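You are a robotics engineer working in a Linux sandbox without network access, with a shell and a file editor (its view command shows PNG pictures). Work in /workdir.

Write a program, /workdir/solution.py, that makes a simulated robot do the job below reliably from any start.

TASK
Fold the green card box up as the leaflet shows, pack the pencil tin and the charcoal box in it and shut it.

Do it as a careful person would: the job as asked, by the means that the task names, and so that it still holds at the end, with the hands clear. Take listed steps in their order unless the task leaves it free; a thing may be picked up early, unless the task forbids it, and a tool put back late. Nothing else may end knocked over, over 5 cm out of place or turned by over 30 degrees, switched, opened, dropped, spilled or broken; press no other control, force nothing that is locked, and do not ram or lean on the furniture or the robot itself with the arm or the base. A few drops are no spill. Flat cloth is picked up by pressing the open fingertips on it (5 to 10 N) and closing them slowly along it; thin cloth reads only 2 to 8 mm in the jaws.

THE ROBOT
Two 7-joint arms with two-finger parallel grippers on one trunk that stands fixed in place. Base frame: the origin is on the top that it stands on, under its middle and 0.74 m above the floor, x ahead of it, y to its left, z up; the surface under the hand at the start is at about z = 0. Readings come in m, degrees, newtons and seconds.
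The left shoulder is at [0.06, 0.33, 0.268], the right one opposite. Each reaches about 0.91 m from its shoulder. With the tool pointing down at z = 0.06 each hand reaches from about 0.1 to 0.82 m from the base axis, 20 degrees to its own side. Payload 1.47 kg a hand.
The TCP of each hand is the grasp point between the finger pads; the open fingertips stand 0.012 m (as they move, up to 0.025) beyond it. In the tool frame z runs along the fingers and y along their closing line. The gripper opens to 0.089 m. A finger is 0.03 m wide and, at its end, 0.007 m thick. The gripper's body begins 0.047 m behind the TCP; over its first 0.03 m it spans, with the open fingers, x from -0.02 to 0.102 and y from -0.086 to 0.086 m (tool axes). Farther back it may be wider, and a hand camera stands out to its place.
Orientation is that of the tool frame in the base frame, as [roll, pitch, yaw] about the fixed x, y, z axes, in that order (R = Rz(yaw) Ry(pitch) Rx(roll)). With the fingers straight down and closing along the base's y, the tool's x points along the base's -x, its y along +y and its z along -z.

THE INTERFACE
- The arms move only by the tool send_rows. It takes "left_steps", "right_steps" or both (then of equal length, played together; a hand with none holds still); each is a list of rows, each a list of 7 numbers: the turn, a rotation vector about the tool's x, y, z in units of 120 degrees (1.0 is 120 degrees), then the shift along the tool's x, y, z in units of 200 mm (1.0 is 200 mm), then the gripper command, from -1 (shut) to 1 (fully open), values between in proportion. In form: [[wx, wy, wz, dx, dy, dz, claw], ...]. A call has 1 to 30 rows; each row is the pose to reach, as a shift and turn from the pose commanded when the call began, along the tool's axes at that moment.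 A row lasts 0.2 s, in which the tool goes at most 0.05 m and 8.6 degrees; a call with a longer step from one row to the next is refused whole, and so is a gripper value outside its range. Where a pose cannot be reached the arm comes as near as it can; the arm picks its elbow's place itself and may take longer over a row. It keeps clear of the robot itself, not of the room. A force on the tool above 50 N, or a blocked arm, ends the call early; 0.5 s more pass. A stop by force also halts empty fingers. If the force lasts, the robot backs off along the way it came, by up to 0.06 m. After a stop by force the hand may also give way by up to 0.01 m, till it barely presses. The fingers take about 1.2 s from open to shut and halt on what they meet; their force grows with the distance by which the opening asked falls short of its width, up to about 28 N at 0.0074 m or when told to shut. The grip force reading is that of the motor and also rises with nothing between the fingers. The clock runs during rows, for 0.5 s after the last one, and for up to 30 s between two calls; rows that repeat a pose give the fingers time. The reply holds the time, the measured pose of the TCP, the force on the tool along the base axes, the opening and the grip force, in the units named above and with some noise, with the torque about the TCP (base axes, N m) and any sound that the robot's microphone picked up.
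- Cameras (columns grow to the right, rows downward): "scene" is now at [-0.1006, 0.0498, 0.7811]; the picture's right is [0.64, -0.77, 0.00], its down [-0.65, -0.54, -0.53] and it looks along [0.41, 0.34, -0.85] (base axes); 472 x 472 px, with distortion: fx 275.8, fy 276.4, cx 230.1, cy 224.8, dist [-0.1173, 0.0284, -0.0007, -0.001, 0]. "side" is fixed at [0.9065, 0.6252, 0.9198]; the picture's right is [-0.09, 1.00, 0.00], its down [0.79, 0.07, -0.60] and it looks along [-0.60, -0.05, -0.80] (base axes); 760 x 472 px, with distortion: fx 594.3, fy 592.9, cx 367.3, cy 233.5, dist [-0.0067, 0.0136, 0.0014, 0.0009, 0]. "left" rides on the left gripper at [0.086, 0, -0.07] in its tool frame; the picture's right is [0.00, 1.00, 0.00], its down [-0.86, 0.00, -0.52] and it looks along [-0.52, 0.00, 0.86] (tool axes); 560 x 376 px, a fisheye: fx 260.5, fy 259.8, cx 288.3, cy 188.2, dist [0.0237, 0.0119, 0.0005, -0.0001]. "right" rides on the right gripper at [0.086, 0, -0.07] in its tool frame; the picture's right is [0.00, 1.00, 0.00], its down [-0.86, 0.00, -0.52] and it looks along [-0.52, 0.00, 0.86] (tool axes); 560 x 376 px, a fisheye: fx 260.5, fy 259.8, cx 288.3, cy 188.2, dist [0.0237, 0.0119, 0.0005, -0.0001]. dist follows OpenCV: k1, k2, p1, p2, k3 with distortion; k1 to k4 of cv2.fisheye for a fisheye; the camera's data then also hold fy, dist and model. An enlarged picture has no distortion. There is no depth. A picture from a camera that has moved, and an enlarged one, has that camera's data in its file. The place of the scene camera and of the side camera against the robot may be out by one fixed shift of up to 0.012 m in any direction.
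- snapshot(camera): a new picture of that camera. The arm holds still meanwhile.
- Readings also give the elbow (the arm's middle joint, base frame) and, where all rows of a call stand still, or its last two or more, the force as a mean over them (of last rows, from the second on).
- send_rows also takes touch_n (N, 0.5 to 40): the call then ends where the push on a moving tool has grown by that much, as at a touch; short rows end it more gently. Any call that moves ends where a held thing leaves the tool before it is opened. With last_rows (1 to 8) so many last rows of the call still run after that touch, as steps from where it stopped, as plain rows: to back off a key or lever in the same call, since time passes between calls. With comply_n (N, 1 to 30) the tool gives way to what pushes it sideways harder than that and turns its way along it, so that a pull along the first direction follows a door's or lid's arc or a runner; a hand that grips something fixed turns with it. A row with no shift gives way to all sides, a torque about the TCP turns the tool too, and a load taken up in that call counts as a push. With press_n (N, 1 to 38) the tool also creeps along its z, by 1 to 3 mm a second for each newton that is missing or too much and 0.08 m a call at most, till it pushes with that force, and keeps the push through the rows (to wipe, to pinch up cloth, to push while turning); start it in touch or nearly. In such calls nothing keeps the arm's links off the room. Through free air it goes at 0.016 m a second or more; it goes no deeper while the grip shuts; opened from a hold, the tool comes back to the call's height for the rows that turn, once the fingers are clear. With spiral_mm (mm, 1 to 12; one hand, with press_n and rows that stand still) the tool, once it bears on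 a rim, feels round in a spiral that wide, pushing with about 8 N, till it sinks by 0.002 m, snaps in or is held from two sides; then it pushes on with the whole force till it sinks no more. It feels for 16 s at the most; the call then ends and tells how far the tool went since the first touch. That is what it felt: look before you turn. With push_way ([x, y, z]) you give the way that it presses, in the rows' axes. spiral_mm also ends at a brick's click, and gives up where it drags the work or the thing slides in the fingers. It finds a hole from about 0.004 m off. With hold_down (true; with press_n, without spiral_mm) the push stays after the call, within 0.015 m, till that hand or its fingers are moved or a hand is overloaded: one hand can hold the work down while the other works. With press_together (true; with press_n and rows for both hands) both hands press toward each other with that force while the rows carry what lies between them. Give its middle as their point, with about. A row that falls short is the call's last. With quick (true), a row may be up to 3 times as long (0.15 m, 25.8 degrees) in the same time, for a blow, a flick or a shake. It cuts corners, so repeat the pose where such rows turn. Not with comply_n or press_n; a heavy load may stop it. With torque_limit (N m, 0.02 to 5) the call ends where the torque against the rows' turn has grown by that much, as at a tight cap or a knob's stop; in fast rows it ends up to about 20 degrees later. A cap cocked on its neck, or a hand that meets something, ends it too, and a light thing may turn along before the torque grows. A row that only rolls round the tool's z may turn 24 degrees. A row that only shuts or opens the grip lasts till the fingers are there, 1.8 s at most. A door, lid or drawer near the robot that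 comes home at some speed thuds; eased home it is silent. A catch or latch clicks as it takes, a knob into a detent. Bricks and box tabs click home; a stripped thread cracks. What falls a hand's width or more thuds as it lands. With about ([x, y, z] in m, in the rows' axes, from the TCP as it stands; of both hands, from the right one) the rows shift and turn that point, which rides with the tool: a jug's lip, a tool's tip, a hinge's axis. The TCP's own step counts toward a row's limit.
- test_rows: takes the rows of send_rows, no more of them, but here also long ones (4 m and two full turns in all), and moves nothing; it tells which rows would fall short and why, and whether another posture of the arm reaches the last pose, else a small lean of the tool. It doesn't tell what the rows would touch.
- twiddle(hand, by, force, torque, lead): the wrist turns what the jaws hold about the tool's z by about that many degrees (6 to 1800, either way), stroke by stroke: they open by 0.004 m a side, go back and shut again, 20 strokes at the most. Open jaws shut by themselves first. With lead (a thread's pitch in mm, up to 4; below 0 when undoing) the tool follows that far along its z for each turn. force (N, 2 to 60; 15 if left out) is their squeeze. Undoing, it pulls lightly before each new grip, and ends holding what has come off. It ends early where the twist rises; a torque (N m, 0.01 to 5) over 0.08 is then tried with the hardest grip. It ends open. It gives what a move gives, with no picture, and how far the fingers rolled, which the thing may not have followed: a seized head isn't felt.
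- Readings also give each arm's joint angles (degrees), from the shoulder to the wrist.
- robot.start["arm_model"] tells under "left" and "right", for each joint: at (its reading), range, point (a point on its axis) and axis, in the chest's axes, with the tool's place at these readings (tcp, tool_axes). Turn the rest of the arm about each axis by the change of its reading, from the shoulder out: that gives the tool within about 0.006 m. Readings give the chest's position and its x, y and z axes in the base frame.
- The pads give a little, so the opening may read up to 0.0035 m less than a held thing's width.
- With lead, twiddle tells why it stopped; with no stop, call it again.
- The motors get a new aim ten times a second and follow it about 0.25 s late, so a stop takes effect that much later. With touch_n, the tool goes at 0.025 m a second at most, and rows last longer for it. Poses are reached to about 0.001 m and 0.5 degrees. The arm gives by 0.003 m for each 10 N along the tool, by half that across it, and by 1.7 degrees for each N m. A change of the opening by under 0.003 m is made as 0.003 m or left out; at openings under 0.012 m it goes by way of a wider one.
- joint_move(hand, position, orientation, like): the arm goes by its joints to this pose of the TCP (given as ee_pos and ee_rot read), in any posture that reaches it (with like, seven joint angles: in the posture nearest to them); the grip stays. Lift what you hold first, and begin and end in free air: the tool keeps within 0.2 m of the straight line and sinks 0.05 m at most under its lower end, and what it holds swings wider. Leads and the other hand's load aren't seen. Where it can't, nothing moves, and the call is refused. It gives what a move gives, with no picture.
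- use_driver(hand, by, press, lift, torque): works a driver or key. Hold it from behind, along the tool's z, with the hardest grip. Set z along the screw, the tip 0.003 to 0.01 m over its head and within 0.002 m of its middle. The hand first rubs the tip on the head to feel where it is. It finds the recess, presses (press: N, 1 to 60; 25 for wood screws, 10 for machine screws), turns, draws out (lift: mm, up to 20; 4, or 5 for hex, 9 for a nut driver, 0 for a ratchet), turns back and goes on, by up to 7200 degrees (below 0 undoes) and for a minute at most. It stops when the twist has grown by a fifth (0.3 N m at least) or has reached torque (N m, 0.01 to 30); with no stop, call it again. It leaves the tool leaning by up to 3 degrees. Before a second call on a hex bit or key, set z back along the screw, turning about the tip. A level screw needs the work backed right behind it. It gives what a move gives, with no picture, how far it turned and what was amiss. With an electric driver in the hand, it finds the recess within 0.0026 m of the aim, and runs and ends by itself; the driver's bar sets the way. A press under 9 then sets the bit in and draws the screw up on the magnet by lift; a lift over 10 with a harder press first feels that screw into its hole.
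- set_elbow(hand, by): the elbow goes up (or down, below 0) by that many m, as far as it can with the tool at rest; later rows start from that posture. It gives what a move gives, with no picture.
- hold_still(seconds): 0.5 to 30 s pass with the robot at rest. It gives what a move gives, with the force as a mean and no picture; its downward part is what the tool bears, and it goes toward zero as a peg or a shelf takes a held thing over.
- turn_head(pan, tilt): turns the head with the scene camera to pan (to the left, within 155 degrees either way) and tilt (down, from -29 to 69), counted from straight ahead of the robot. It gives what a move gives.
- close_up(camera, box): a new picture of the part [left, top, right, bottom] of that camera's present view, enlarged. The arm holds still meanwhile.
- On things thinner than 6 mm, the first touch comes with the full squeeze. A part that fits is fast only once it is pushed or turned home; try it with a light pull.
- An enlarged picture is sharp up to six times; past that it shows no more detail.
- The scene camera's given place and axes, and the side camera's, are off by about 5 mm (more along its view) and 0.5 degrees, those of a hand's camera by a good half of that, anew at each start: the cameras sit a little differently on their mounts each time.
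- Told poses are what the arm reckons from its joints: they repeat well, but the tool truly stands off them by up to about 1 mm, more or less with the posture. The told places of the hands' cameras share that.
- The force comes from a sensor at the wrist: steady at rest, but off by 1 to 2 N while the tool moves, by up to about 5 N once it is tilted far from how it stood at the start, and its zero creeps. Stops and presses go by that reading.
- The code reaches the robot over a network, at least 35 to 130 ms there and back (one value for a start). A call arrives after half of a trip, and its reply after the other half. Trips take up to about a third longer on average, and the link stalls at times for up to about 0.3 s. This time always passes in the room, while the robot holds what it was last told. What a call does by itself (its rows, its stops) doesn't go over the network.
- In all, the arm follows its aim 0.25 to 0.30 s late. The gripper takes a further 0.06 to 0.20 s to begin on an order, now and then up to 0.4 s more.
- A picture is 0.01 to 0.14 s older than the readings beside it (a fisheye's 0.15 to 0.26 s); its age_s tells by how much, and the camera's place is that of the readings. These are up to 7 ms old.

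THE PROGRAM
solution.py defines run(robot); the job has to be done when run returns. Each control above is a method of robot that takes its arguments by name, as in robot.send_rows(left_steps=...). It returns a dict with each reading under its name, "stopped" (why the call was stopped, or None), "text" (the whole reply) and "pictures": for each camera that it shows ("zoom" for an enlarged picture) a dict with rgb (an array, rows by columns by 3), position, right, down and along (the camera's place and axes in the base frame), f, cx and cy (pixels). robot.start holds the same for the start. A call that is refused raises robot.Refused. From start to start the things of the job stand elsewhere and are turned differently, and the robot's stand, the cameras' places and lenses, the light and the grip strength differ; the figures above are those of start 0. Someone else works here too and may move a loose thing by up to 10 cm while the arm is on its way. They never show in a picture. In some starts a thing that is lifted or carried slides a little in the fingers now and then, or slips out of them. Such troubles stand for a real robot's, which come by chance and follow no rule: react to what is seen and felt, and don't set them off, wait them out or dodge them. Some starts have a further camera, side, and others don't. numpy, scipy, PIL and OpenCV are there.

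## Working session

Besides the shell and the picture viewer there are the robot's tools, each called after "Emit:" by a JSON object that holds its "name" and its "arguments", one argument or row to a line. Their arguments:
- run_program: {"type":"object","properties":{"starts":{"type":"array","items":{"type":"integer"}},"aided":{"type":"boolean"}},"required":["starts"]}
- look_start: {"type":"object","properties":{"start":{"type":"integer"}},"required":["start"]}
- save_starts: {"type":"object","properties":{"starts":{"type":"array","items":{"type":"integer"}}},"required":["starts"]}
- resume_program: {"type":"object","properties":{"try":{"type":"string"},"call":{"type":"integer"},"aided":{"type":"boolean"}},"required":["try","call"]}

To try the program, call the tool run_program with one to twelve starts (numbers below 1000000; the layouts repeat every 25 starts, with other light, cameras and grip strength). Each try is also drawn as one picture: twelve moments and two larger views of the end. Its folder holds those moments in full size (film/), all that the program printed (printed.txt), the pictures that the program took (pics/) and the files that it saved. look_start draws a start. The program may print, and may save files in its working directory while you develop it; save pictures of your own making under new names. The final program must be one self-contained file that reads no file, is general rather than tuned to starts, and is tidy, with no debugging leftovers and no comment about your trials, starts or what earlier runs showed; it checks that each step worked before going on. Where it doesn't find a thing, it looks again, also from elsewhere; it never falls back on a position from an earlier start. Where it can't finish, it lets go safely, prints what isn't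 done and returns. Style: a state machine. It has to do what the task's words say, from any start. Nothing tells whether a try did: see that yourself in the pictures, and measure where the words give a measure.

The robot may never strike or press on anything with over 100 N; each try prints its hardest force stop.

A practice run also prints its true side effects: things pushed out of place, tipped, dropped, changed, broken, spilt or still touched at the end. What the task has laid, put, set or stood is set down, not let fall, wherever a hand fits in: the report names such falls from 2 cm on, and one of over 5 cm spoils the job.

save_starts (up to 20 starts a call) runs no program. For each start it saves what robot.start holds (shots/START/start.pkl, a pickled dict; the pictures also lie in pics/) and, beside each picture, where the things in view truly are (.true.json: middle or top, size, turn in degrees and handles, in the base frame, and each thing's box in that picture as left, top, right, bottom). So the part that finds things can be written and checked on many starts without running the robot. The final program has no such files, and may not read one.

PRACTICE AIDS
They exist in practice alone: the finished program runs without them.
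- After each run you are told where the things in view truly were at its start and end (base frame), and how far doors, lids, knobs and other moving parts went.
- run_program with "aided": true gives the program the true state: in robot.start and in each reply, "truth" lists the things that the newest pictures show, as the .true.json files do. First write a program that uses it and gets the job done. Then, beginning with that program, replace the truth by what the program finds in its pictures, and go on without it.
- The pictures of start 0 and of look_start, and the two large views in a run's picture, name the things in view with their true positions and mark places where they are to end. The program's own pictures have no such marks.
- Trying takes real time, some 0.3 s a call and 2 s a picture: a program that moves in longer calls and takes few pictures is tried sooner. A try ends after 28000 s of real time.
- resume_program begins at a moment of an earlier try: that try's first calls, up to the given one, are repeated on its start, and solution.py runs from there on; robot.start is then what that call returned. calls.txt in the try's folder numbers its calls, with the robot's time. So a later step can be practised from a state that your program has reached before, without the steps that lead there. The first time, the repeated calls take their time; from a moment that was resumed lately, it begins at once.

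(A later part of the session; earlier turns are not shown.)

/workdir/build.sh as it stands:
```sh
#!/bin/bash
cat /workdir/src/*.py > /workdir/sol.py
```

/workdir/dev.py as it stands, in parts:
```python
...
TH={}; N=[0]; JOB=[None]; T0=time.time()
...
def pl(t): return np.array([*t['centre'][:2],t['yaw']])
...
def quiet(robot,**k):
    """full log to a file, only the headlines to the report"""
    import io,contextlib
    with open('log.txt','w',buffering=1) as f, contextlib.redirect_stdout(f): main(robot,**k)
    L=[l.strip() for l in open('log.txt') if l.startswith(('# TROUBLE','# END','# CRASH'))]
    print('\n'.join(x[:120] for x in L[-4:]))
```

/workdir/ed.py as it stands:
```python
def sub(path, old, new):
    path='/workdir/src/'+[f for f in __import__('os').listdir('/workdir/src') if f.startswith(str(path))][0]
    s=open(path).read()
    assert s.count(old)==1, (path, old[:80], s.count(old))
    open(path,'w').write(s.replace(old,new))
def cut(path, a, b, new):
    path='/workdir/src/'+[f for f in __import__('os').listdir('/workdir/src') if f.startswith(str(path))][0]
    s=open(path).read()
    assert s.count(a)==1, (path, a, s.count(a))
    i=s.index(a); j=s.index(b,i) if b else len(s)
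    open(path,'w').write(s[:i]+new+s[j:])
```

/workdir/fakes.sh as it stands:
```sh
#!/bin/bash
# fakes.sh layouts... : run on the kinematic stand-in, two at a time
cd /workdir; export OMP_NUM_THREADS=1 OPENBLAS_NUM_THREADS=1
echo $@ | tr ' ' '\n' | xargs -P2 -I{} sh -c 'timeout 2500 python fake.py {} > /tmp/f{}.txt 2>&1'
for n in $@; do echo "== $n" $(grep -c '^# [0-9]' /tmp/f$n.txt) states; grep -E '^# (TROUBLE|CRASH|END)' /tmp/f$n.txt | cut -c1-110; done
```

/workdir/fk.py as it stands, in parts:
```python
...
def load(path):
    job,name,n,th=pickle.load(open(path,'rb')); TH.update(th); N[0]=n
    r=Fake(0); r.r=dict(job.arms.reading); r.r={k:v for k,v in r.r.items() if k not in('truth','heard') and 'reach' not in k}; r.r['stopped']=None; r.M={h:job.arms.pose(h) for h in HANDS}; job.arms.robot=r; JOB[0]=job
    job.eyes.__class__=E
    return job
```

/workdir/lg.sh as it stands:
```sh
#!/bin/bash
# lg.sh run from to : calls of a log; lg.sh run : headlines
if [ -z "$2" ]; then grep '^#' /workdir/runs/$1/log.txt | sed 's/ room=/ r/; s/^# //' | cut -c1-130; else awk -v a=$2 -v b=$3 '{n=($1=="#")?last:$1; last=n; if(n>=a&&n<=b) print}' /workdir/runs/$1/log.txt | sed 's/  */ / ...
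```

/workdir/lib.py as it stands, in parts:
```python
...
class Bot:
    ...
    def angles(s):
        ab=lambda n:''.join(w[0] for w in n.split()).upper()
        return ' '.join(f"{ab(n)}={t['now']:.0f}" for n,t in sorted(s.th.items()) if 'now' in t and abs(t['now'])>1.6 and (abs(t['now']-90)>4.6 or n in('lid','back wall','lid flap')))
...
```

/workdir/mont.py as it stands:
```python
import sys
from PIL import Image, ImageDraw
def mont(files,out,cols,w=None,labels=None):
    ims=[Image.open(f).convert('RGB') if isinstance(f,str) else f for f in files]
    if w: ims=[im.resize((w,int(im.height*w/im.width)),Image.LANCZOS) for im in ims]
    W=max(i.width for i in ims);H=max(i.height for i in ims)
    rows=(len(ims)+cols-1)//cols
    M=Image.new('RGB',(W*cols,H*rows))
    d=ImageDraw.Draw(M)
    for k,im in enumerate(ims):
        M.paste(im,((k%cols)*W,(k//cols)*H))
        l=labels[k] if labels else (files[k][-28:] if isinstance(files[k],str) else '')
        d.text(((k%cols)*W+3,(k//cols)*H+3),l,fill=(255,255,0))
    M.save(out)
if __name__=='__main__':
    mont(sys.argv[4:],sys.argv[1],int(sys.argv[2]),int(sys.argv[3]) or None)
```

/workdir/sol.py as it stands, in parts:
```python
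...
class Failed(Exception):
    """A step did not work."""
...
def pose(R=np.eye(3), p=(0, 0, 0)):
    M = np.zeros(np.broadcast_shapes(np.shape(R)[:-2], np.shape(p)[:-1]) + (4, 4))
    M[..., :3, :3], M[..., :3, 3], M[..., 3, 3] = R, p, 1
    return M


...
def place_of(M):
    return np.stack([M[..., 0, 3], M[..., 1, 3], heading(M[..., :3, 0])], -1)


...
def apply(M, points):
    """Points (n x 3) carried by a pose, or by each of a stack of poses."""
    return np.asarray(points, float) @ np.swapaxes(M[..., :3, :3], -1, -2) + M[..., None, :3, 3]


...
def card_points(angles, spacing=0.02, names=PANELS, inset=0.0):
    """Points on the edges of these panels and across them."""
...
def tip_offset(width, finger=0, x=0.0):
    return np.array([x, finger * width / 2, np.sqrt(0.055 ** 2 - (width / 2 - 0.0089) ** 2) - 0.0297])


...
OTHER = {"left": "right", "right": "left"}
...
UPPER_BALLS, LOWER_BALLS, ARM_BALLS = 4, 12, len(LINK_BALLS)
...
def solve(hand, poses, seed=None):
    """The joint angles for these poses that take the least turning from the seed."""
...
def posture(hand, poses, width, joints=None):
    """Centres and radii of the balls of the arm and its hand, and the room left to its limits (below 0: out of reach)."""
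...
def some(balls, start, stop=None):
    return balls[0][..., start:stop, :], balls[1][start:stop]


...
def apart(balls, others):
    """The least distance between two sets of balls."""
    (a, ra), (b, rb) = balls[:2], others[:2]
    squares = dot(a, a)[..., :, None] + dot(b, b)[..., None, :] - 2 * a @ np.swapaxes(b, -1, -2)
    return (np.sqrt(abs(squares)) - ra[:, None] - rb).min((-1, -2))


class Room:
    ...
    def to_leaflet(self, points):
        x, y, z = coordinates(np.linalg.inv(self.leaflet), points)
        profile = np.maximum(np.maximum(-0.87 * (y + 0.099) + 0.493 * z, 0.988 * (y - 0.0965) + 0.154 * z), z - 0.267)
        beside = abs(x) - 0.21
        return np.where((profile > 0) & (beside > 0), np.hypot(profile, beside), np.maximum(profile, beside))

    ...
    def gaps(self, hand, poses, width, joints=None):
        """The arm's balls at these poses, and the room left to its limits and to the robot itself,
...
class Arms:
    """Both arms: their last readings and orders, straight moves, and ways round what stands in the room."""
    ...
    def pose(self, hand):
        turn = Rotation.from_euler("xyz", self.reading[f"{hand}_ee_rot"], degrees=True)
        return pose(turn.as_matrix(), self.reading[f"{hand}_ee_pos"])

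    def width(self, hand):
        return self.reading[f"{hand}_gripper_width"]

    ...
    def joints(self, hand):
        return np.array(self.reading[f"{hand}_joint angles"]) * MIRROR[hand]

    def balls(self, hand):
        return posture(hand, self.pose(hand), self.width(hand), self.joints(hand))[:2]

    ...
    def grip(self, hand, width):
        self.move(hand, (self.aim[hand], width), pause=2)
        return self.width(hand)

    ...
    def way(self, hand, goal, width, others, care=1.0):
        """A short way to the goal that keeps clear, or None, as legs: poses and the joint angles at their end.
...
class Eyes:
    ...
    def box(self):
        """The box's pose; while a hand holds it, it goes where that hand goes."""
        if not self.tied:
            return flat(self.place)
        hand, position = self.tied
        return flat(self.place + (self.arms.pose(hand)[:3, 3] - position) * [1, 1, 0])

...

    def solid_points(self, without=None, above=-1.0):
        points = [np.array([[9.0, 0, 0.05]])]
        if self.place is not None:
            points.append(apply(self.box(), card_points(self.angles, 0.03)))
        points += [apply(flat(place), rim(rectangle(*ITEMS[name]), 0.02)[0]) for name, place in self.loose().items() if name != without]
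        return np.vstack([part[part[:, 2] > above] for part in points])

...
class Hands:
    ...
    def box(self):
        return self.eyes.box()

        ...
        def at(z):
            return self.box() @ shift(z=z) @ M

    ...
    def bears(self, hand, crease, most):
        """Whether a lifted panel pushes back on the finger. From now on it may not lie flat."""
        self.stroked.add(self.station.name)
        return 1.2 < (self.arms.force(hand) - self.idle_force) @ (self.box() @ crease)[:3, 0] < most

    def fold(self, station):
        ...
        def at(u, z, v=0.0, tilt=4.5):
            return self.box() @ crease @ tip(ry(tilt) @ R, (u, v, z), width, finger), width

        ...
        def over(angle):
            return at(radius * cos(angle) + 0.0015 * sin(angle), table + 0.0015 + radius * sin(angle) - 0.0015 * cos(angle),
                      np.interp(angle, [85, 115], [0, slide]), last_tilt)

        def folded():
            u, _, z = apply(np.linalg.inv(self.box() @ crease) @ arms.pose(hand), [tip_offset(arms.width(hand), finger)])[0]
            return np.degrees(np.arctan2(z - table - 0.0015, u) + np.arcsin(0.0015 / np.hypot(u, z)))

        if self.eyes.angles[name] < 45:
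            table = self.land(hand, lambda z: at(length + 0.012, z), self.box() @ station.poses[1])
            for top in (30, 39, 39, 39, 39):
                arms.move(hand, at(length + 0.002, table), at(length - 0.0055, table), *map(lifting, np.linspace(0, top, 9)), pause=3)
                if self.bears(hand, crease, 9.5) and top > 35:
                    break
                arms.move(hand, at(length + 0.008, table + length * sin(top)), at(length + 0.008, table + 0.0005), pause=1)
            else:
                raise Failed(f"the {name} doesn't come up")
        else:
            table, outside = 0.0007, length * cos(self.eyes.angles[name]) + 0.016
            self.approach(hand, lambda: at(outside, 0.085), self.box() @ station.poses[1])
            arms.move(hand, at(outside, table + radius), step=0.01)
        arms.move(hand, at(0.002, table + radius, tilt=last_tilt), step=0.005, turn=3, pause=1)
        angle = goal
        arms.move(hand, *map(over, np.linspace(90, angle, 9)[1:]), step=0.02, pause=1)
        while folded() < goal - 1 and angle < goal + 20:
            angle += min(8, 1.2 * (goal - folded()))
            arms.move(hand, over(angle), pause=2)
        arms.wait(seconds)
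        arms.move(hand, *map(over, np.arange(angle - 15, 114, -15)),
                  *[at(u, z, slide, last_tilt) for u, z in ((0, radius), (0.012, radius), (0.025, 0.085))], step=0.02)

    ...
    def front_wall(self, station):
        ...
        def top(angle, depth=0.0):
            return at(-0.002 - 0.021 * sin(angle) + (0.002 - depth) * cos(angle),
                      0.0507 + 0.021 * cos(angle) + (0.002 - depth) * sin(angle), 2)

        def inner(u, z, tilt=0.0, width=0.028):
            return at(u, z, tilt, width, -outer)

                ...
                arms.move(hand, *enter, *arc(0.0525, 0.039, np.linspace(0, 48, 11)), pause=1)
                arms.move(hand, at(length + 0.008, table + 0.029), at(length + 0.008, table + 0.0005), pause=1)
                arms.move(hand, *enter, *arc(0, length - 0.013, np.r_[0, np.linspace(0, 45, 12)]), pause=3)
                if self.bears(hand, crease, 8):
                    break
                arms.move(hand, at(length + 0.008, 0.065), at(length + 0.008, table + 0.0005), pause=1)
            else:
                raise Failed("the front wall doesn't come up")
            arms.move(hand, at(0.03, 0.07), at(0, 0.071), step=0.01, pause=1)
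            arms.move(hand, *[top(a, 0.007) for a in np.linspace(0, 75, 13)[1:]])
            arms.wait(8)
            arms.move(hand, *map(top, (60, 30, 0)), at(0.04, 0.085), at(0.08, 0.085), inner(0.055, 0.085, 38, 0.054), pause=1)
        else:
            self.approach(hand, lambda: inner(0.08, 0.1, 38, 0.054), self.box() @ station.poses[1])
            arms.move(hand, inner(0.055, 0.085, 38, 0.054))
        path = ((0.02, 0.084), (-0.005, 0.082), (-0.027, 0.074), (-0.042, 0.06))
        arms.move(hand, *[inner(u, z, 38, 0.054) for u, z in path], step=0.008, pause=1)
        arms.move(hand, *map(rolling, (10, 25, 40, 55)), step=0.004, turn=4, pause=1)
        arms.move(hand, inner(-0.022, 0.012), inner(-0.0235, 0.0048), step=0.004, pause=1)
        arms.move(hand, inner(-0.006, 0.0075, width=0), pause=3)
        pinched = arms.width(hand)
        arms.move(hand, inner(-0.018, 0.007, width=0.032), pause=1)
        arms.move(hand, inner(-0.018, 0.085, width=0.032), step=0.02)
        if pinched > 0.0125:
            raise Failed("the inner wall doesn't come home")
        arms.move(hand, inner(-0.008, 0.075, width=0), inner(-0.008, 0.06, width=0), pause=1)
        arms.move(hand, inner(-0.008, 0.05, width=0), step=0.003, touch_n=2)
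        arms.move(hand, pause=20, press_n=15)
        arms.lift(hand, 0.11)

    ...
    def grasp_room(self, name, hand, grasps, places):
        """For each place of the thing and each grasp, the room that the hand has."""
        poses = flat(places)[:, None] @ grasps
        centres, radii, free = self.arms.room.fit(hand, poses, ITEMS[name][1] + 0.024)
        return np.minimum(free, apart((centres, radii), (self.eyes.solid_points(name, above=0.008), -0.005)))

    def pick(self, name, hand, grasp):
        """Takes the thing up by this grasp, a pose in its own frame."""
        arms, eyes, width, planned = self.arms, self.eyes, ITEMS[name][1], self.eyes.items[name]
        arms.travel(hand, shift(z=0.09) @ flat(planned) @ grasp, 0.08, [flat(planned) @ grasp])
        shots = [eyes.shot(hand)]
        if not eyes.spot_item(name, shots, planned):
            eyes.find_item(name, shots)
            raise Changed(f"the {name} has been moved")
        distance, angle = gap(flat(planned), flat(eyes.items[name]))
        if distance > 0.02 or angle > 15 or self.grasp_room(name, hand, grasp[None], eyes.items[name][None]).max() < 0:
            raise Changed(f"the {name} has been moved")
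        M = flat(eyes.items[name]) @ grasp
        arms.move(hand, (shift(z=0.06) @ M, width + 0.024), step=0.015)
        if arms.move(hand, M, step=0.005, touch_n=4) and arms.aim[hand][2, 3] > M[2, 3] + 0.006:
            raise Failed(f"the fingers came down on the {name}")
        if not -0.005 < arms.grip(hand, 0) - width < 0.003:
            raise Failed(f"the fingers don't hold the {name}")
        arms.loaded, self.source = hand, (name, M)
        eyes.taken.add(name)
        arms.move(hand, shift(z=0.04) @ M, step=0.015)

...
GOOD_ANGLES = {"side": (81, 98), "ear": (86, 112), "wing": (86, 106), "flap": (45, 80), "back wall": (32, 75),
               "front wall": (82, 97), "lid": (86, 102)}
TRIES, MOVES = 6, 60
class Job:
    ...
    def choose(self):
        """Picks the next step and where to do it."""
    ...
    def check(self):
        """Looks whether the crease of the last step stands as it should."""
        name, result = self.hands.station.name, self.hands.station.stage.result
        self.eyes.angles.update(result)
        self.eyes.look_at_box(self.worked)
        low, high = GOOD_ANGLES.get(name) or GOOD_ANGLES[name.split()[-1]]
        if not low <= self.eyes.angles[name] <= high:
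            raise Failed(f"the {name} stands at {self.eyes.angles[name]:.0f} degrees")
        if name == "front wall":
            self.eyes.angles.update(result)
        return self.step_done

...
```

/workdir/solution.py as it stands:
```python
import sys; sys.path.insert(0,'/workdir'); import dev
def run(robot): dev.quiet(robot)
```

```bash
cd /workdir && cat > t_side.py <<'E'
import re,sys,glob
import numpy as np
rows=[]
for f in sorted(sum([glob.glob(f'runs/{r}_*/log.txt') for r in sys.argv[1:]],[])):
    A={}; name=None; seq=[]
    def flush():
        if seq and name and name.endswith(('side','wing')):
            k=''.join(w[0] for w in name.split()).upper(); s=1 if name[0]=='r' else -1
            i=next((i for i,x in enumerate(seq) if x[0].get(k,0)>60),None)
            if i: rows.append((f[5:17],k,len(seq[:i]),seq[i-1][0].get(k),s*seq[i-1][1][0],seq[i-1][1][2],seq[i][0].get(k),s*seq[i][1][0],seq[i][1][2]))
    for l in open(f):
        if l.startswith('#') and ' crease ' in l: flush(); name=re.search(r'\[(.*?)\]',l).group(1); seq=[]
        if ' trk ' in l or 'ERR' in l or l.startswith('#'): continue
        for k,v in re.findall(r' ([A-Z]+)=(-?\d+)',l): A[k]=int(v)
        if re.search(r'send fold',l): seq.append((dict(A),[float(x) for x in re.search(r'F=\[([^\]]*)',l).group(1).split()]))
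    flush()
for kind in 'SW':
    R=[r for r in rows if r[1][1]==kind]; X=np.array([r[2:] for r in R],float)
    print(kind,len(R)); print(np.percentile(X,[5,50,95],axis=0).round(1))
    for r in R:
        if r[2]>3 or r[8]>5 or r[4]>6.5: print(r)
E
python t_side.py 073 077; P=runs/077_start138/pics; ls $P | grep scene.png | tail -9 | tr '\n' ' '
```

```text
S 41
[[ 3.  49.   2.6 -2.5 83.   3.4  0.4]
 [ 3.  54.   4.  -1.  85.   4.2  1.7]
 [ 5.  57.   6.7  2.7 88.   4.8  2.6]]
('073_start109', 'LS', 5, 51, 5.9, 1.0, 85, 4.3, 1.9)
('073_start111', 'LS', 5, 53, 5.7, 0.2, 85, 4.5, 1.6)
('073_start112', 'LS', 7, 49, 5.9, 0.0, 83, 4.1, 1.4)
('073_start115', 'RS', 3, 53, 6.6, 3.2, 87, 4.6, 0.9)
('073_start116', 'RS', 3, 52, 7.2, 2.9, 85, 4.6, 1.2)
('073_start116', 'LS', 5, 52, 4.0, -0.9, 83, 3.5, 1.8)
('073_start118', 'RS', 3, 53, 6.7, 2.4, 85, 4.0, 1.5)
('073_start118', 'LS', 5, 55, 4.3, -1.5, 86, 4.3, 0.4)
('077_start121', 'RS', 3, 46, 7.7, 1.6, 74, 11.6, 26.1)
('077_start124', 'LS', 5, 56, 3.5, -1.6, 85, 4.2, 0.3)
('077_start128', 'LS', 5, 53, 3.5, -1.8, 83, 3.7, 2.1)
('077_start138', 'LS', 7, 50, 4.5, -0.6, 83, 3.4, 1.4)
('077_start143', 'RS', 3, 56, 6.6, 2.7, 89, 4.3, 2.6)
W 36
[[ 3.  51.8  2.8 -1.6 82.8  3.4  0.8]
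 [ 3.  55.   5.1  0.  84.   4.3  1.9]
 [ 3.  59.   7.4  3.6 87.   5.1  3. ]]
('073_start110', 'RW', 3, 53, 7.5, 2.6, 84, 4.3, 2.0)
('073_start111', 'RW', 3, 54, 6.7, 2.8, 84, 4.3, 1.8)
('073_start114', 'RW', 3, 54, 7.3, 3.5, 85, 4.6, 2.1)
('073_start116', 'RW', 3, 54, 8.2, 4.2, 87, 5.3, 2.7)
('073_start117', 'RW', 3, 58, 7.3, 4.0, 87, 6.0, 1.0)
('077_start138', 'LW', 5, 55, 5.2, 0.7, 83, 3.5, 1.7)
('077_start138', 'RW', 3, 54, 6.6, 3.2, 85, 4.7, 2.2)
548_scene.png 553_scene.png 554_scene.png 559_scene.png 560_scene.png 565_scene.png 566_scene.png 571_scene.png 572_scene.png 
```

```bash
cd /workdir && P=runs/077_start138/pics; ls $P | grep scene.png | tail -16 | head -8 | tr '\n' ' '; ./lg.sh 077_start138 472 499 120 | grep -v -e snap -e trk -e ERR; python - <<'E'
from mont import mont
import glob
f=lambda r:sorted(glob.glob(f'runs/077_start{r}/pics/*scene.png'))
a=f(138); mont([a[-14],a[-13],a[-1]],'/tmp/a.png',3,420)
E
```

```text
459_scene.png 490_scene.png 496_scene.png 513_scene.png 541_scene.png 542_scene.png 547_scene.png 548_scene.png # 472 t=905 crease [back wall] v0 by right room=12 at (348,512,151.7)
 473 t=906 go<travel:923 l tip=[-0.4 -78.3 90.1] F=[-0.1 0.4 0.5] w=34.3 
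 475 t=908 approach<take_wall:1594 l tip=[-0.4 -78. 90.] F=[-0.1 0.3 0.5] w=34.3 
 476 t=910 take_wall<back_wall:1849 l tip=[-0.1 -77.3 29.3] F=[-0.1 0.4 0.4] w=34.3 
 477 t=913 take_wall<back_wall:1852 l tip=[0.1 -77.5 29.7] F=[-0.3 0.2 0.6] w=9.6 IW=98
 478 t=916 go<travel:923 r tip=[-279.3 481.3 304.9] F=[0.6 0.6 0.1] w=0.0 O=[0 0 1] 
 479 t=917 go<travel:923 r tip=[-142.8 409.7 304.6] F=[0.8 -0. 0.3] w=0.0 O=[0 0 1] 
 480 t=919 go<travel:923 r tip=[-96.1 370.4 158.7] F=[1.3 -0.1 0.5] w=0.0 O=[0 0 0] 
 481 t=921 go<travel:923 r tip=[-1.6 359.2 98.6] F=[0.9 0.6 0.] w=0.0 O=[0 0 1] 
 482 t=922 hold go<travel:923 r tip=[-1.9 359.4 98.4] F=[0.7 0.7 0.1] w=0.0 O=[0 0 1] 
 483 t=923 go<travel:923 r tip=[0.1 359.3 100.2] F=[0.5 0.5 -0.3] w=0.0 O=[0 0 1] 
 486 t=924 approach<back_wall:1594 r tip=[0.4 359.6 100.1] F=[0.2 0.2 -0.3] w=0.0 O=[0 0 0] 
 487 t=926 back_wall:1797 l tip=[-0.7 -85.3 31.7] F=[0.2 0.2 0.1] w=9.6 BW=-2
 488 t=930 back_wall:1798 r tip=[0.6 359. 15.2] F=[0.1 0.3 -0.2] w=0.0 O=[0 0 0] 
 489 t=931 back_wall:1800 r tip=[-0.5 267.7 15.5] F=[0.6 1.9 0.] w=0.0 O=[0 -1 -1] F=70
 490 t=933 back_wall:1801 l tip=[-0.7 -79.8 29.7] F=[-0.3 -0.7 0.2] w=9.6 F=66 L=8
 491 t=940 back_wall:1804 r tip=[-0.3 142.1 53.6] F=[0.7 0.8 -0.3] w=0.0 el=44 O=[0 -1 0] BW=45 L=23
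 492 t=942 back_wall:1804 r tip=[0. 85.5 40.5] F=[0.3 4.7 0.1] w=0.0 el=47 O=[0 -4 0] BW=90 L=12
 493 t=951 hold back_wall:1805 r tip=[0.1 85.7 40.4] F=[0.5 4.8 0.2] w=0.0 el=48 O=[0 -4 0] 
 494 t=954 back_wall:1806 r tip=[-0.2 260.2 119.8] F=[0.5 0.4 -0.5] w=0.0 O=[0 0 2] F=58 L=11
 495 t=956 leave_wall<back_wall:1859 l tip=[-0.8 -79.4 30.] F=[-0.2 -0. 0.5] w=35.3 IW=96
 496 t=957 leave_wall<back_wall:1860 l tip=[-0.7 -79.3 95.1] F=[-0. 0.1 0.4] w=35.3 
# OK back wall 43 true 90
# LEAFLET 499 moved (0,0,-0.0) err (-158,-0,1.8) updated
# 499 t=957 pack [pencil tin] v0 by left room=24 at (346,511,152.2)
```

View /tmp/a.png

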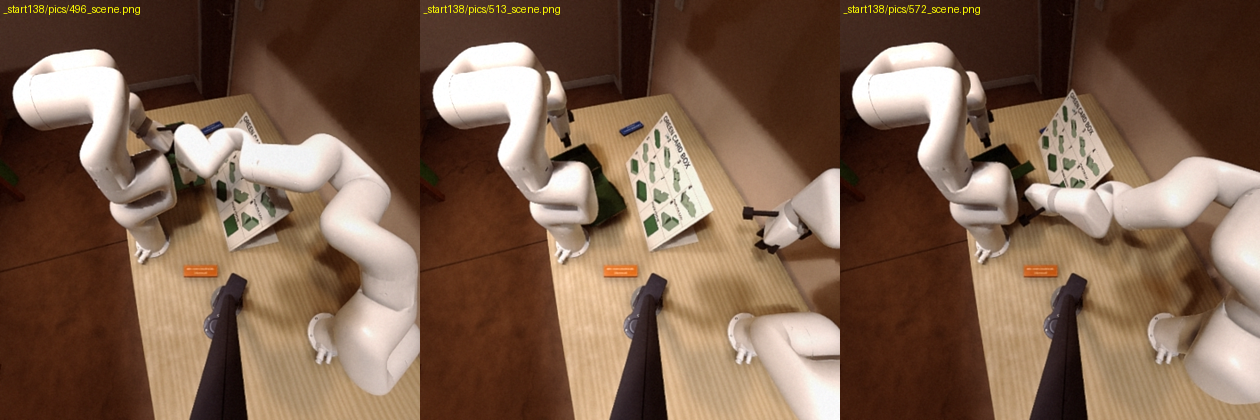

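```bash
cd /workdir && cat fk.py; sed -n 1,60p fake.py; ls runs/077_start138 | grep job | tr '\n' ' '; sed -n 488,492p runs/077_start138/calls.txt | cut -c1-200; ls runs/077_start138 | grep -v -e job_ -e trk_ -e itm_
```

```text
"""resume a job pickle on the kinematic stand-in"""
import sys,pickle,os; sys.path.insert(0,'/workdir')
import dev; from dev import *; from geo import truth
src=open('/workdir/fake.py').read().split("r=Fake(")[0]; exec(src)
def load(path):
    job,name,n,th=pickle.load(open(path,'rb')); TH.update(th); N[0]=n
    r=Fake(0); r.r=dict(job.arms.reading); r.r={k:v for k,v in r.r.items() if k not in('truth','heard') and 'reach' not in k}; r.r['stopped']=None; r.M={h:job.arms.pose(h) for h in HANDS}; job.arms.robot=r; JOB[0]=job
    job.eyes.__class__=E
    return job
"""kinematic stand-in for the robot, to catch plain bugs"""
import sys,pickle,os; sys.path.insert(0,'/workdir')
import dev; from dev import *; from geo import truth
class Fake:
    class Refused(Exception): pass
    def __init__(s,n):
        s.start=pickle.load(open(f'shots/{n}/start.pkl','rb')); s.start['truth']=list(truth(n).values()); s.r={k:v for k,v in s.start.items() if k not in('pictures','truth')}
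        s.M={h:pose(Rotation.from_euler('xyz',s.r[h+'_ee_rot'],degrees=True).as_matrix(),s.r[h+'_ee_pos']) for h in HANDS}
    def hold_still(s,seconds): return dict(s.r)
    def set_elbow(s,hand,by): s.r[hand+"_joint angles"]=solve(hand,s.M[hand])*MIRROR[hand]; return dict(s.r)
    def snapshot(s,camera): return dict(s.r,pictures=s.start['pictures'])
    def send_rows(s,**k):
        for h in HANDS:
            if h+'_steps' in k:
                R=np.array(k[h+'_steps']); P=[s.M[h]]+[s.M[h]@pose(spin(r[:3]*120),r[3:6]*.2) for r in R]
                for a,b in zip(P,P[1:]): assert gap(a,b)[0]<.05 and gap(a,b)[1]<8.6,gap(a,b)
                q=np.array(s.r[h+'_joint angles'])*MIRROR[h]
                for M in P: q=solve(h,M,q)
                s.r[h+'_joint angles']=q*MIRROR[h]
                M=s.M[h]=P[-1]; w=(R[-1,6]+1)*.0445; s.r['time']+=.2*len(R)+.6
                who=[f.function for f in inspect.stack(0)]
                if w<.001 and 'take_wall' in who: w=.003
                if w<.001 and (JOB[0].arms.loaded or 'pick' in who): w=.04
                F=[0,0,26] if 'press_n' in k else [0,0,0]
                if ('fold' in who or 'front_wall' in who) and 'land' not in who: F=s.M[h][:3,1]*5*np.sign(dot(s.M[h][:3,1],M[:3,3]-apply(JOB[0].eyes.box(),[(0,.235*('wing' in JOB[0].hands.station.name),0)])[0]))
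                s.r.update({h+'_ee_pos':M[:3,3],h+'_ee_rot':Rotation.from_matrix(M[:3,:3]).as_euler('xyz',degrees=True),h+'_gripper_width':w,h+'_elbow':posture(h,M,w)[0][2],h+'_ft_force':F})
        return dict(s.r)
class E(Eyes):
    def survey(self):
        from offl import nominal_room
        c=TH['green card box']['centre']; s=1 if (c[1]<0 or c[0]<0.1) else 0
        self.arms.room=nominal_room(s,TH,None); self.place=true_place(); self.items={n:pl(TH[n]) for n in ITEMS}
    def look_at_box(self,worked=None,within=ROUGH,slack=1.0,shots=None,views=4):
        points=apply(self.box(),card_points(self.angles,0.05))
        if not self.glance(points): self.view(points)
    def spot_item(self,*a): return True
    def watch_leaflet(self): pass
r=Fake(int(sys.argv[1])); D='/tmp/fk/'+sys.argv[1]; os.system(f'rm -rf {D}; mkdir -p {D}'); os.chdir(D); dev.main(r,eyes=E,tries=4)
job_008.pkl job_025.pkl job_038.pkl job_076.pkl job_100.pkl job_107.pkl job_124.pkl job_170.pkl job_187.pkl job_195.pkl job_222.pkl job_236.pkl job_242.pkl job_257.pkl job_293.pkl job_299.pkl job_319.pkl job_367.pkl job_386.pkl job_397.pkl job_418.pkl job_448.pkl job_454.pkl job_471.pkl job_498.pkl job_504.pkl job_510.pkl job_516.pkl job_522.pkl job_528.pkl 488 929.7 s send_rows
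489 931.3 s send_rows
490 932.9 s send_rows
491 939.5 s send_rows
492 942.1 s send_rows
calls.txt
film
film.png
log.txt
pics
printed.txt
solution.py
```

```bash
cd /workdir && cat > t_bw.py <<'E'
from fk import *
job=load(sys.argv[1]); a=job.arms; room=a.room
print('leaflet',place_of(room.leaflet),'true',pl(TH['leaflet']))
mv=Arms.move
def move(self,hand,*w,**k):
    r=mv(self,hand,*w,**k)
    if hand=='right':
        c,rad=self.balls(hand); d=room.to_leaflet(c)-rad; i=np.argmin(d); c2=posture(hand,self.pose(hand),0)[0]; d2=room.to_leaflet(c2)-rad
        L=np.linalg.inv(room.leaflet)
        print('   >>',np.round(self.joints(hand)),'ball',i,round(d[i]*1000),np.round(apply(L,c[i:i+1])[0]*1000),'plan',np.argmin(d2),round(d2.min()*1000),np.round(solve(hand,self.pose(hand))))
    return r
Arms.move=move
import io,contextlib
b=io.StringIO()
with contextlib.redirect_stdout(b):
    st_=job.choose(); S=job.hands.station; print('>>',S.name,S.room,S.hands); st_()
print('\n'.join(l for l in b.getvalue().split('\n') if '>>' in l))
E
export OMP_NUM_THREADS=1; python t_bw.py runs/077_start138/job_471.pkl; python t_bw.py runs/077_start128/job_544.pkl | tail -5
```

```text
leaflet [   0.387    0.127 -139.7  ] true [   0.382    0.127 -140.   ]
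>> back wall 0.012149847472562536 ('left', 'right')
   >> [ 43. -14.  -0. 115.   0.  77. -89.] ball 25 54 [128. 116. 322.] plan 25 54 [ 43. -14.  -0. 115.  -0.  77. -89.]
   >> [ 53.  -2.   9. 103.   0.  80. -95.] ball 25 90 [112. -37. 322.] plan 25 90 [ 62.  -2.  -0. 103.  -0.  80. -94.]
   >> [ 67.  -5.   2. 153.   9. -10. -97.] ball 20 31 [147. -22. 252.] plan 20 31 [ 67.  -5.  -0. 153.  -0. -10. -90.]
   >> [ 78.  17.  -6. 151. -14. -38. -84.] ball 13 28 [274.  23. 210.] plan 13 34 [ 70.  17.   3. 151. -10. -38. -88.]
   >> [ 78.  17.  -6. 151. -14. -38. -84.] ball 13 28 [274.  23. 210.] plan 13 34 [ 70.  17.   3. 151. -10. -38. -88.]
   >> [ 79.  36.  -6. 146. -10. -52. -86.] ball 26 14 [ 215. -101.  106.] plan 26 14 [ 72.  36.   2. 146.  -7. -51. -92.]
   >> [ 74.  41.  -4. 128. -17. -40. -82.] ball 13 -52 [187.  -9. 127.] plan 13 -46 [ 65.  41.   6. 128. -11. -39. -92.]
   >> [ 56.  61.  15.  80. -34.  -9. -79.] ball 8 17 [165.  91. 334.] plan 8 17 [  57.   60.   18.   83.   -8.  -10. -103.]
   >> [ 69.  24.  -2. 130. -26. -26. -75.] ball 13 3 [167. -10. 236.] plan 13 6 [ 59.  24.  12. 131. -14. -25. -89.]
   >> [ 61.  15.   8. 154. -17. -39.  91.] ball 18 43 [265. -50. 167.] plan 18 43 [ 65.  15.   4. 154. -18. -39.  93.]
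   >> [ 65.  35.   6. 149. -12. -53.  84.] ball 18 30 [265. -50.  82.] plan 18 30 [ 67.  35.   4. 149. -13. -53.  86.]
   >> [ 62.  40.   7. 131. -16. -40.  87.] ball 18 12 [185. -95.  82.] plan 18 12 [ 62.  41.   8. 131. -16. -40.  87.]
   >> [ 54.  59.  19.  86. -28. -10.  91.] ball 13 17 [169. -77. 146.] plan 13 24 [ 54.  59.  22.  87. -11. -11.  74.]
   >> [ 56.  23.  12. 133. -25. -26.  97.] ball 18 67 [178. -99. 187.] plan 18 67 [ 53.  23.  16. 134. -22. -26.  93.]
```

```bash
cd /workdir && cp -r src src_ctx10 && python - <<'E'
s=open('fake.py').read()
s=s.replace("""                for M in P: q=solve(h,M,q)
""","""                Q=[]
                for M in P: q=solve(h,M,q); Q.append(q)
                audit(h,np.array(P),np.array(Q),(R[-1,6]+1)*.0445)
""")
s=s.replace("class Fake:","""def audit(h,P,Q,w):
    j=JOB[0]; room=j.arms.room; who=[f.function+':'+str(f.lineno) for f in inspect.stack(0) if f.filename.endswith('sol.py') and f.function not in('call','move')]
    if not room or 'leaflet' in ' '.join(who): return
    c,r,g=room.gaps(h,P,w,Q); g[:,:2]+=room.caution; o=j.arms.balls(OTHER[h]); arms=np.minimum(apart(some((c,r),0,ARM_BALLS),o),apart(some((c,r),ARM_BALLS),some(o,0,ARM_BALLS)))
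    g=np.c_[g,arms]; i,k=np.unravel_index(np.argmin(g[1:]),g[1:].shape); i+=1
    if g[i,k]<0.002: print('# AUDIT',N[0]+1,who[0],j.hands.station and j.hands.station.name,h,'lim robot hleaf eleaf hwall ewall arms'.split()[k],round(g[i,k]*1000),np.round(apply(np.linalg.inv(j.eyes.box())@P[i],[tip_offset(w)])[0]*1000))
class Fake:""")
open('fake.py','w').write(s)
from ed import *
# lid check by the lid's plane
sub(70,'''"front wall": (82, 97), "lid": (86, 102)}''','''"front wall": (82, 97), "lid": (174, 190)}''')
sub(70,'''        if not low <= self.eyes.angles[name] <= high:
            raise Failed(f"the {name} stands at {self.eyes.angles[name]:.0f} degrees")
        if name == "front wall":
''','''        angle = self.eyes.angles[name] + (name == "lid") * self.eyes.angles["back wall"]
        if not low <= angle <= high:
            raise Failed(f"the {name} stands at {angle:.0f} degrees")
        if name in ("front wall", "lid"):
''')
# fold: guard against the finger riding on the edge
sub(60,'''                if self.bears(hand, crease, 9.5) and top > 35:
                    break
''','''                if self.bears(hand, crease, 9.5) and top > 35 and not arms.move(hand, over(90), step=0.005, turn=3, touch_n=7):
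                    break
''')
sub(60,'''            arms.move(hand, at(outside, table + radius), step=0.01)
        arms.move(hand, at(0.002, table + radius, tilt=last_tilt), step=0.005, turn=3, pause=1)
        angle = goal
''','''            arms.move(hand, at(outside, table + radius), step=0.01)
            arms.move(hand, over(90), step=0.005, turn=3)
        angle = goal
''')
E
grep -n "def over" -A3 src/60_skills.py
```

```text
117:        def over(angle):
118-            return at(radius * cos(angle) + 0.0015 * sin(angle), table + 0.0015 + radius * sin(angle) - 0.0015 * cos(angle),
119-                      np.interp(angle, [85, 115], [0, slide]), last_tilt)
120-
```

```bash
cd /workdir && python - <<'E'
from ed import *
sub(60,'''and not arms.move(hand, over(90), step=0.005, turn=3, touch_n=7):''','''and not stand_up():''')
sub(60,'''            arms.move(hand, over(90), step=0.005, turn=3)
''','''            if stand_up():
                raise Failed(f"the {name} doesn't give way")
''')
sub(60,'''        def folded():
''','''        def stand_up():
            """Tells whether the finger jammed on the way."""
            return arms.move(hand, at(0.002, table + radius, tilt=last_tilt), step=0.005, turn=3, pause=1, touch_n=7)

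        def folded():
''')
sub(60,'''            arms.move(hand, at(0.03, 0.07), at(0, 0.071), step=0.01, pause=1)
''','''            arms.move(hand, at(0.045, 0.052), at(0.025, 0.055), at(0.001, 0.06), at(0, 0.071), step=0.008, pause=1)
''')
sub(60,'''        if not -0.005 < arms.grip(hand, 0) - width < 0.003:''','''        if not -0.005 < arms.grip(hand, 0) - width < 0.0015:''')
sub(55,'''    def solid_points(self, without=None, above=-1.0):''','''    def solid_points(self, without=None, above=-1.0, spacing=0.03):''')
sub(55,'''card_points(self.angles, 0.03)))''','''card_points(self.angles, spacing)))''')
sub(60,'''        return np.minimum(free, apart((centres, radii), (self.eyes.solid_points(name, above=0.008), -0.005)))''',
'''        return np.minimum(free, apart(some((centres, radii), LOWER_BALLS), (self.eyes.solid_points(name, 0.008, 0.012), -0.003)))''')
E
./build.sh; cat > stub_res.py <<'E'
import sys; sys.path.insert(0,'/workdir'); import dev
def run(robot): dev.quiet(robot,resume='/workdir/runs/PKL',until=UNTIL)
E
ls runs/077_start122 | grep job_ | tr '\n' ' '; ./lg.sh 077_start122 | grep -m1 "crease.*front wall"
```

```text
job_008.pkl job_041.pkl job_063.pkl job_069.pkl job_096.pkl job_111.pkl job_119.pkl job_143.pkl job_158.pkl job_164.pkl job_178.pkl job_217.pkl job_247.pkl job_277.pkl job_306.pkl job_339.pkl 179 t=302 crease  [front wall] v0 by left r24 at (346,513,166.6)
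```

```bash
cd /workdir && cat > res.sh <<'E'
#!/bin/bash
# res.sh run call until : solution.py that resumes that pickle
sed "s#PKL#$1/job_$(printf %03d $2).pkl#; s#UNTIL#${3:+\"}${3:-None}${3:+\"}#" stub_res.py > solution.py; cat solution.py
E
chmod +x res.sh; ./res.sh 077_start122 178 "front wall"; mkdir -p /tmp/frozen; (nohup ./fakes.sh 0 2 7 8 9 10 11 12 13 14 15 16 17 18 19 20 21 22 24 28 6 > /tmp/fakes_a.txt 2>&1 &)
```

```text
import sys; sys.path.insert(0,'/workdir'); import dev
def run(robot): dev.quiet(robot,resume='/workdir/runs/077_start122/job_178.pkl',until="front wall")
```

Emit:
{"name": "resume_program", "arguments": {
  "try": "077_start122",
  "call": 178,
  "aided": true
}}

```text
start 122: the program ran to its end; ended at 425 s after 63 calls; force stops 0; side effects: kit box is still touched; picture: runs/078_start122/film.png
truly, at the start (base frame, m): green card box middle [0.412, 0.491, 0.002], turned 136.0 degrees; pencil tin middle [0.615, 0.704, 0.009], turned 160.0 degrees; green card box inside top [0.411, 0.49, 0.003], turned 136.0 degrees; charcoal box middle [0.159, 0.185, 0.009], turned 87.0 degrees; green card box left side middle [0.493, 0.414, 0.002], turned to 0.0 degrees (shut 90.0, open 0.0); green card box front wall middle [0.486, 0.568, 0.002], turned to -0.0 degrees (shut 90.0, open 0.0); green card box back wall middle [0.339, 0.415, 0.002], turned to -0.0 degrees (shut 90.0, open 0.0); green card box left back ear middle [0.419, 0.338, 0.002], turned to 0.0 degrees (shut 90.0, open 0.0); green card box left front ear middle [0.567, 0.492, 0.002], turned to -0.0 degrees (shut 90.0, open 0.0); green card box wall top middle [0.505, 0.588, 0.002], turned to -0.0 degrees (shut 90.0, open 0.0); green card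 box right side middle [0.332, 0.568, 0.002], turned to 0.0 degrees (shut 90.0, open 0.0); green card box leaflet middle [0.654, 0.32, 0.133], turned -132.0 degrees; green card box inner wall middle [0.524, 0.608, 0.002], turned to -0.0 degrees (shut 90.0, open 0.0); green card box right back ear middle [0.259, 0.492, 0.002], turned to 0.0 degrees (shut 90.0, open 0.0); green card box right front ear middle [0.407, 0.646, 0.002], turned to -0.0 degrees (shut 90.0, open 0.0); green card box lid middle [0.269, 0.342, 0.002], turned to 0.0 degrees (shut 90.0, open 0.0)
truly, at the end (base frame, m): green card box middle [0.346, 0.509, 0.001], turned 167.0 degrees; pencil tin middle [0.615, 0.704, 0.009], turned 160.0 degrees; green card box inside top [0.346, 0.507, 0.003], turned 167.0 degrees; charcoal box middle [0.159, 0.185, 0.009], turned 87.0 degrees; green card box back wall middle [0.322, 0.405, 0.002], turned to 0.3 degrees (shut 90.0, open 0.0); green card box right back ear middle [0.271, 0.447, 0.026], turned to 91.8 degrees (shut 90.0, open 0.0); green card box left back ear middle [0.387, 0.42, 0.026], turned to 91.8 degrees (shut 90.0, open 0.0); green card box wall top middle [0.364, 0.585, 0.051], turned to 82.1 degrees (shut 90.0, open 0.0); green card box inner wall middle [0.363, 0.582, 0.027], turned to 97.0 degrees (shut 90.0, open 0.0); green card box front wall middle [0.365, 0.589, 0.026], turned to 89.5 degrees (shut 90.0, open 0.0); green card box left front ear middle [0.42, 0.572, 0.027], turned to 89.6 degrees (shut 90.0, open 0.0); green card box right side middle [0.261, 0.528, 0.026], turned to 88.9 degrees (shut 90.0, open 0.0); green card box left side middle [0.431, 0.489, 0.026], turned to 88.8 degrees (shut 90.0, open 0.0); green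 card box right front ear middle [0.308, 0.598, 0.027], turned to 89.6 degrees (shut 90.0, open 0.0); green card box lid middle [0.3, 0.307, 0.002], turned to -0.3 degrees (shut 90.0, open 0.0); green card box right lid wing middle [0.201, 0.327, 0.002], turned to 0.1 degrees (shut 90.0, open 0.0)
truly, parts that move: green card box left side turns from 90 (shut) to 0 (open) degrees: 0 at the start, 0 to 145.8 on the way, 88.8 at the end; green card box front wall turns from 90 (shut) to 0 (open) degrees: -0 at the start, -0.1 to 90 on the way, 89.5 at the end; green card box back wall turns from 90 (shut) to 0 (open) degrees: -0 at the start, -0.3 to 0.3 on the way, 0.3 at the end; green card box left back ear turns from 90 (shut) to 0 (open) degrees: 0 at the start, -26.9 to 158 on the way, 91.8 at the end; green card box left front ear turns from 90 (shut) to 0 (open) degrees: -0 at the start, -26.9 to 155.4 on the way, 89.6 at the end; green card box wall top turns from 90 (shut) to 0 (open) degrees: -0 at the start, -0 to 97.4 on the way, 82.1 at the end; green card box right side turns from 90 (shut) to 0 (open) degrees: 0 at the start, 0 to 146.6 on the way, 88.9 at the end; green card box inner wall turns from 90 (shut) to 0 (open) degrees: -0 at the start, -0 to 109.4 on the way, 97 at the end
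# TROUBLE at 205 in crease: the inner wall doesn't come home
# END missing ['right wing', 'left wing', 'flap', 'back wall', 'pencil tin', 'charcoal box', 'lid'] t=425 calls=241 wall
```

```bash
cd /workdir && ./lg.sh 078_start122 192 241 130 | grep -e front_wall: -e ERR -e '^#' | sed 's/front_wall//; s/O=\[[^]]*\]//'
```

```text
 192 t=324 land<:1646 l tip=[0.5 -176.5 3.] F=[-0.6 -0.6 0.6] w=40.0  
 193 t=328 :1760 l tip=[-0.1 -146.9 38.1] F=[0.8 -9. 3.9] w=42.3  IW=16 WT=29
 194 t=330 :1761 l tip=[-0.1 -172.1 3.5] F=[-0.2 -0.4 0.9] w=40.0  IW=1 WT=7
 195 t=334 :1762 l tip=[0. -124.6 68.1] F=[-0.3 -3.1 0.5] w=40.9  FW=28 IW=13 WT=28
 196 t=337 :1768 l tip=[0.9 -61.7 72.9] F=[-0.7 -2. 0.2] w=40.3  FW=63 IW=8 WT=61
 197 t=340 :1769 l tip=[0.3 -38.4 53.8] F=[1.8 -0.3 5.3] w=40.3  FW=76 IW=11 LS=89 RS=88 WT=90
 198 t=349 hold :1770 l tip=[0.3 -37.9 52.8] F=[1.1 -0.4 4.3] w=40.3  WT=92
 199 t=352 :1771 l tip=[0.6 -157.4 68.] F=[-0.4 -0.4 -0.1] w=54.0  FW=42 IW=3 LS=87 RS=88 WT=53
 200 t=356 :1776 l tip=[0.3 -62.1 45.1] F=[0.2 -3.2 2.6] w=54.9  FW=83 IW=6 WT=78
 201 t=359 :1777 l tip=[-0.4 -66.5 18.1] F=[-0.6 1.2 4.2] w=33.6  FW=88 IW=45 LS=90 RFE=90 RS=90 WT=97
 202 t=360 :1778 l tip=[-0.7 -70.2 6.] F=[-0.1 2.9 4.6] w=28.3  IW=62 LFE=90
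 203 t=362 :1779 l tip=[-0.5 -73.7 6.5] F=[-2. 0.7 0.] w=16.8  IW=97 WT=74
 204 t=363 :1781 l tip=[0.1 -79.1 6.8] F=[-0.3 0. 0.] w=31.6  FW=90 IW=109 LS=89 RS=89 WT=70
 205 t=365 :1782 l tip=[0.5 -78.5 84.8] F=[-0. 0.1 0.] w=31.6  
# TROUBLE at 205 in crease: the inner wall doesn't come home
 213 ERR (-1,-2,-0.4) WT-28 IW-107
# 214 t=376 crease [front wall] v0 by left room=24 at (347,511,166.6)
 217 ERR (0,-1,-0.5) WT-28 IW-107
 224 ERR (1,-1,-0.3) WT-28 IW-107
 225 t=395 approach<:1594 l tip=[1.2 -182.9 83.6] F=[-0.4 -0.4 -0.3] w=54.0  
 226 t=396 :1774 l tip=[0.4 -157.6 68.2] F=[-0.4 -0.3 -0.2] w=54.0  
 227 t=399 :1776 l tip=[0.1 -60.5 43.5] F=[-0.5 -0.3 -0.3] w=54.0  
 228 t=402 :1777 l tip=[-0.2 -67.8 16.9] F=[-0.4 -0.1 -0.1] w=32.8  
 229 t=404 :1778 l tip=[0.3 -72. 5.2] F=[-0.5 -0.3 -0.3] w=27.7  
 230 t=406 :1779 l tip=[0.2 -77.3 6.4] F=[-0.8 -3.2 -0.1] w=9.2  WT=71
 231 t=407 :1781 l tip=[0.3 -79.7 7.1] F=[-0.4 -0.2 -0.2] w=31.6  IW=104 WT=75
 232 t=409 :1782 l tip=[0.5 -79.4 85.3] F=[-0.4 -0.3 -0.2] w=31.6  
 233 t=410 :1785 l tip=[0.3 -73.8 60.2] F=[-0.2 -0.3 -0.1] w=0.0  
 234 t=412 :1786 l tip=[0.2 -74.1 53.4] F=[-0.3 -0.1 -0.2] w=0.0  IW=99 WT=80
 235 t=416 :1787 l tip=[-0.4 -75.2 52.3] F=[2.5 2.3 13.1] w=0.0  IW=97 WT=82 !!heard click, click
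 236 t=418 :1788 l tip=[0.1 -74.3 78.1] F=[-0.6 -0.2 -0.2] w=0.0  
 241 ERR (-1,-2,-0.5) WT-31 IW-52
# OK front wall 90 true 90
# END missing ['right wing', 'left wing', 'flap', 'back wall', 'pencil tin', 'charcoal box', 'lid'] t=425 calls=241 wall=721 cpu=1
```

```bash
cd /workdir && python - <<'E'
from ed import *
sub(60,'''            arms.move(hand, at(0.045, 0.052), at(0.025, 0.055), at(0.001, 0.06), at(0, 0.071), step=0.008, pause=1)
            arms.move(hand, *[top(a, 0.007) for a in np.linspace(0, 75, 13)[1:]])
''','''            arms.move(hand, at(0.045, 0.045), at(0.025, 0.042), at(0.002, 0.046), step=0.008, pause=15)
            arms.move(hand, at(0.002, 0.058), at(0, 0.071), *[top(a, 0.007) for a in np.linspace(0, 75, 13)[1:]])
''')
sub(60,'''        arms.move(hand, inner(-0.006, 0.0075, width=0), pause=3)
        pinched = arms.width(hand)
''','''        arms.move(hand, inner(-0.006, 0.0075, width=0), pause=1)
        pinched = arms.grip(hand, 0)
''')
E
./build.sh; cat /tmp/fakes_a.txt; grep -h AUDIT /tmp/f*.txt | head -0; ls -t /tmp/f[0-9]*.txt | head -8
```

```text
/tmp/f24.txt
/tmp/f17.txt
/tmp/f22.txt
/tmp/f21.txt
/tmp/f20.txt
/tmp/f19.txt
/tmp/f18.txt
/tmp/f14.txt
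```

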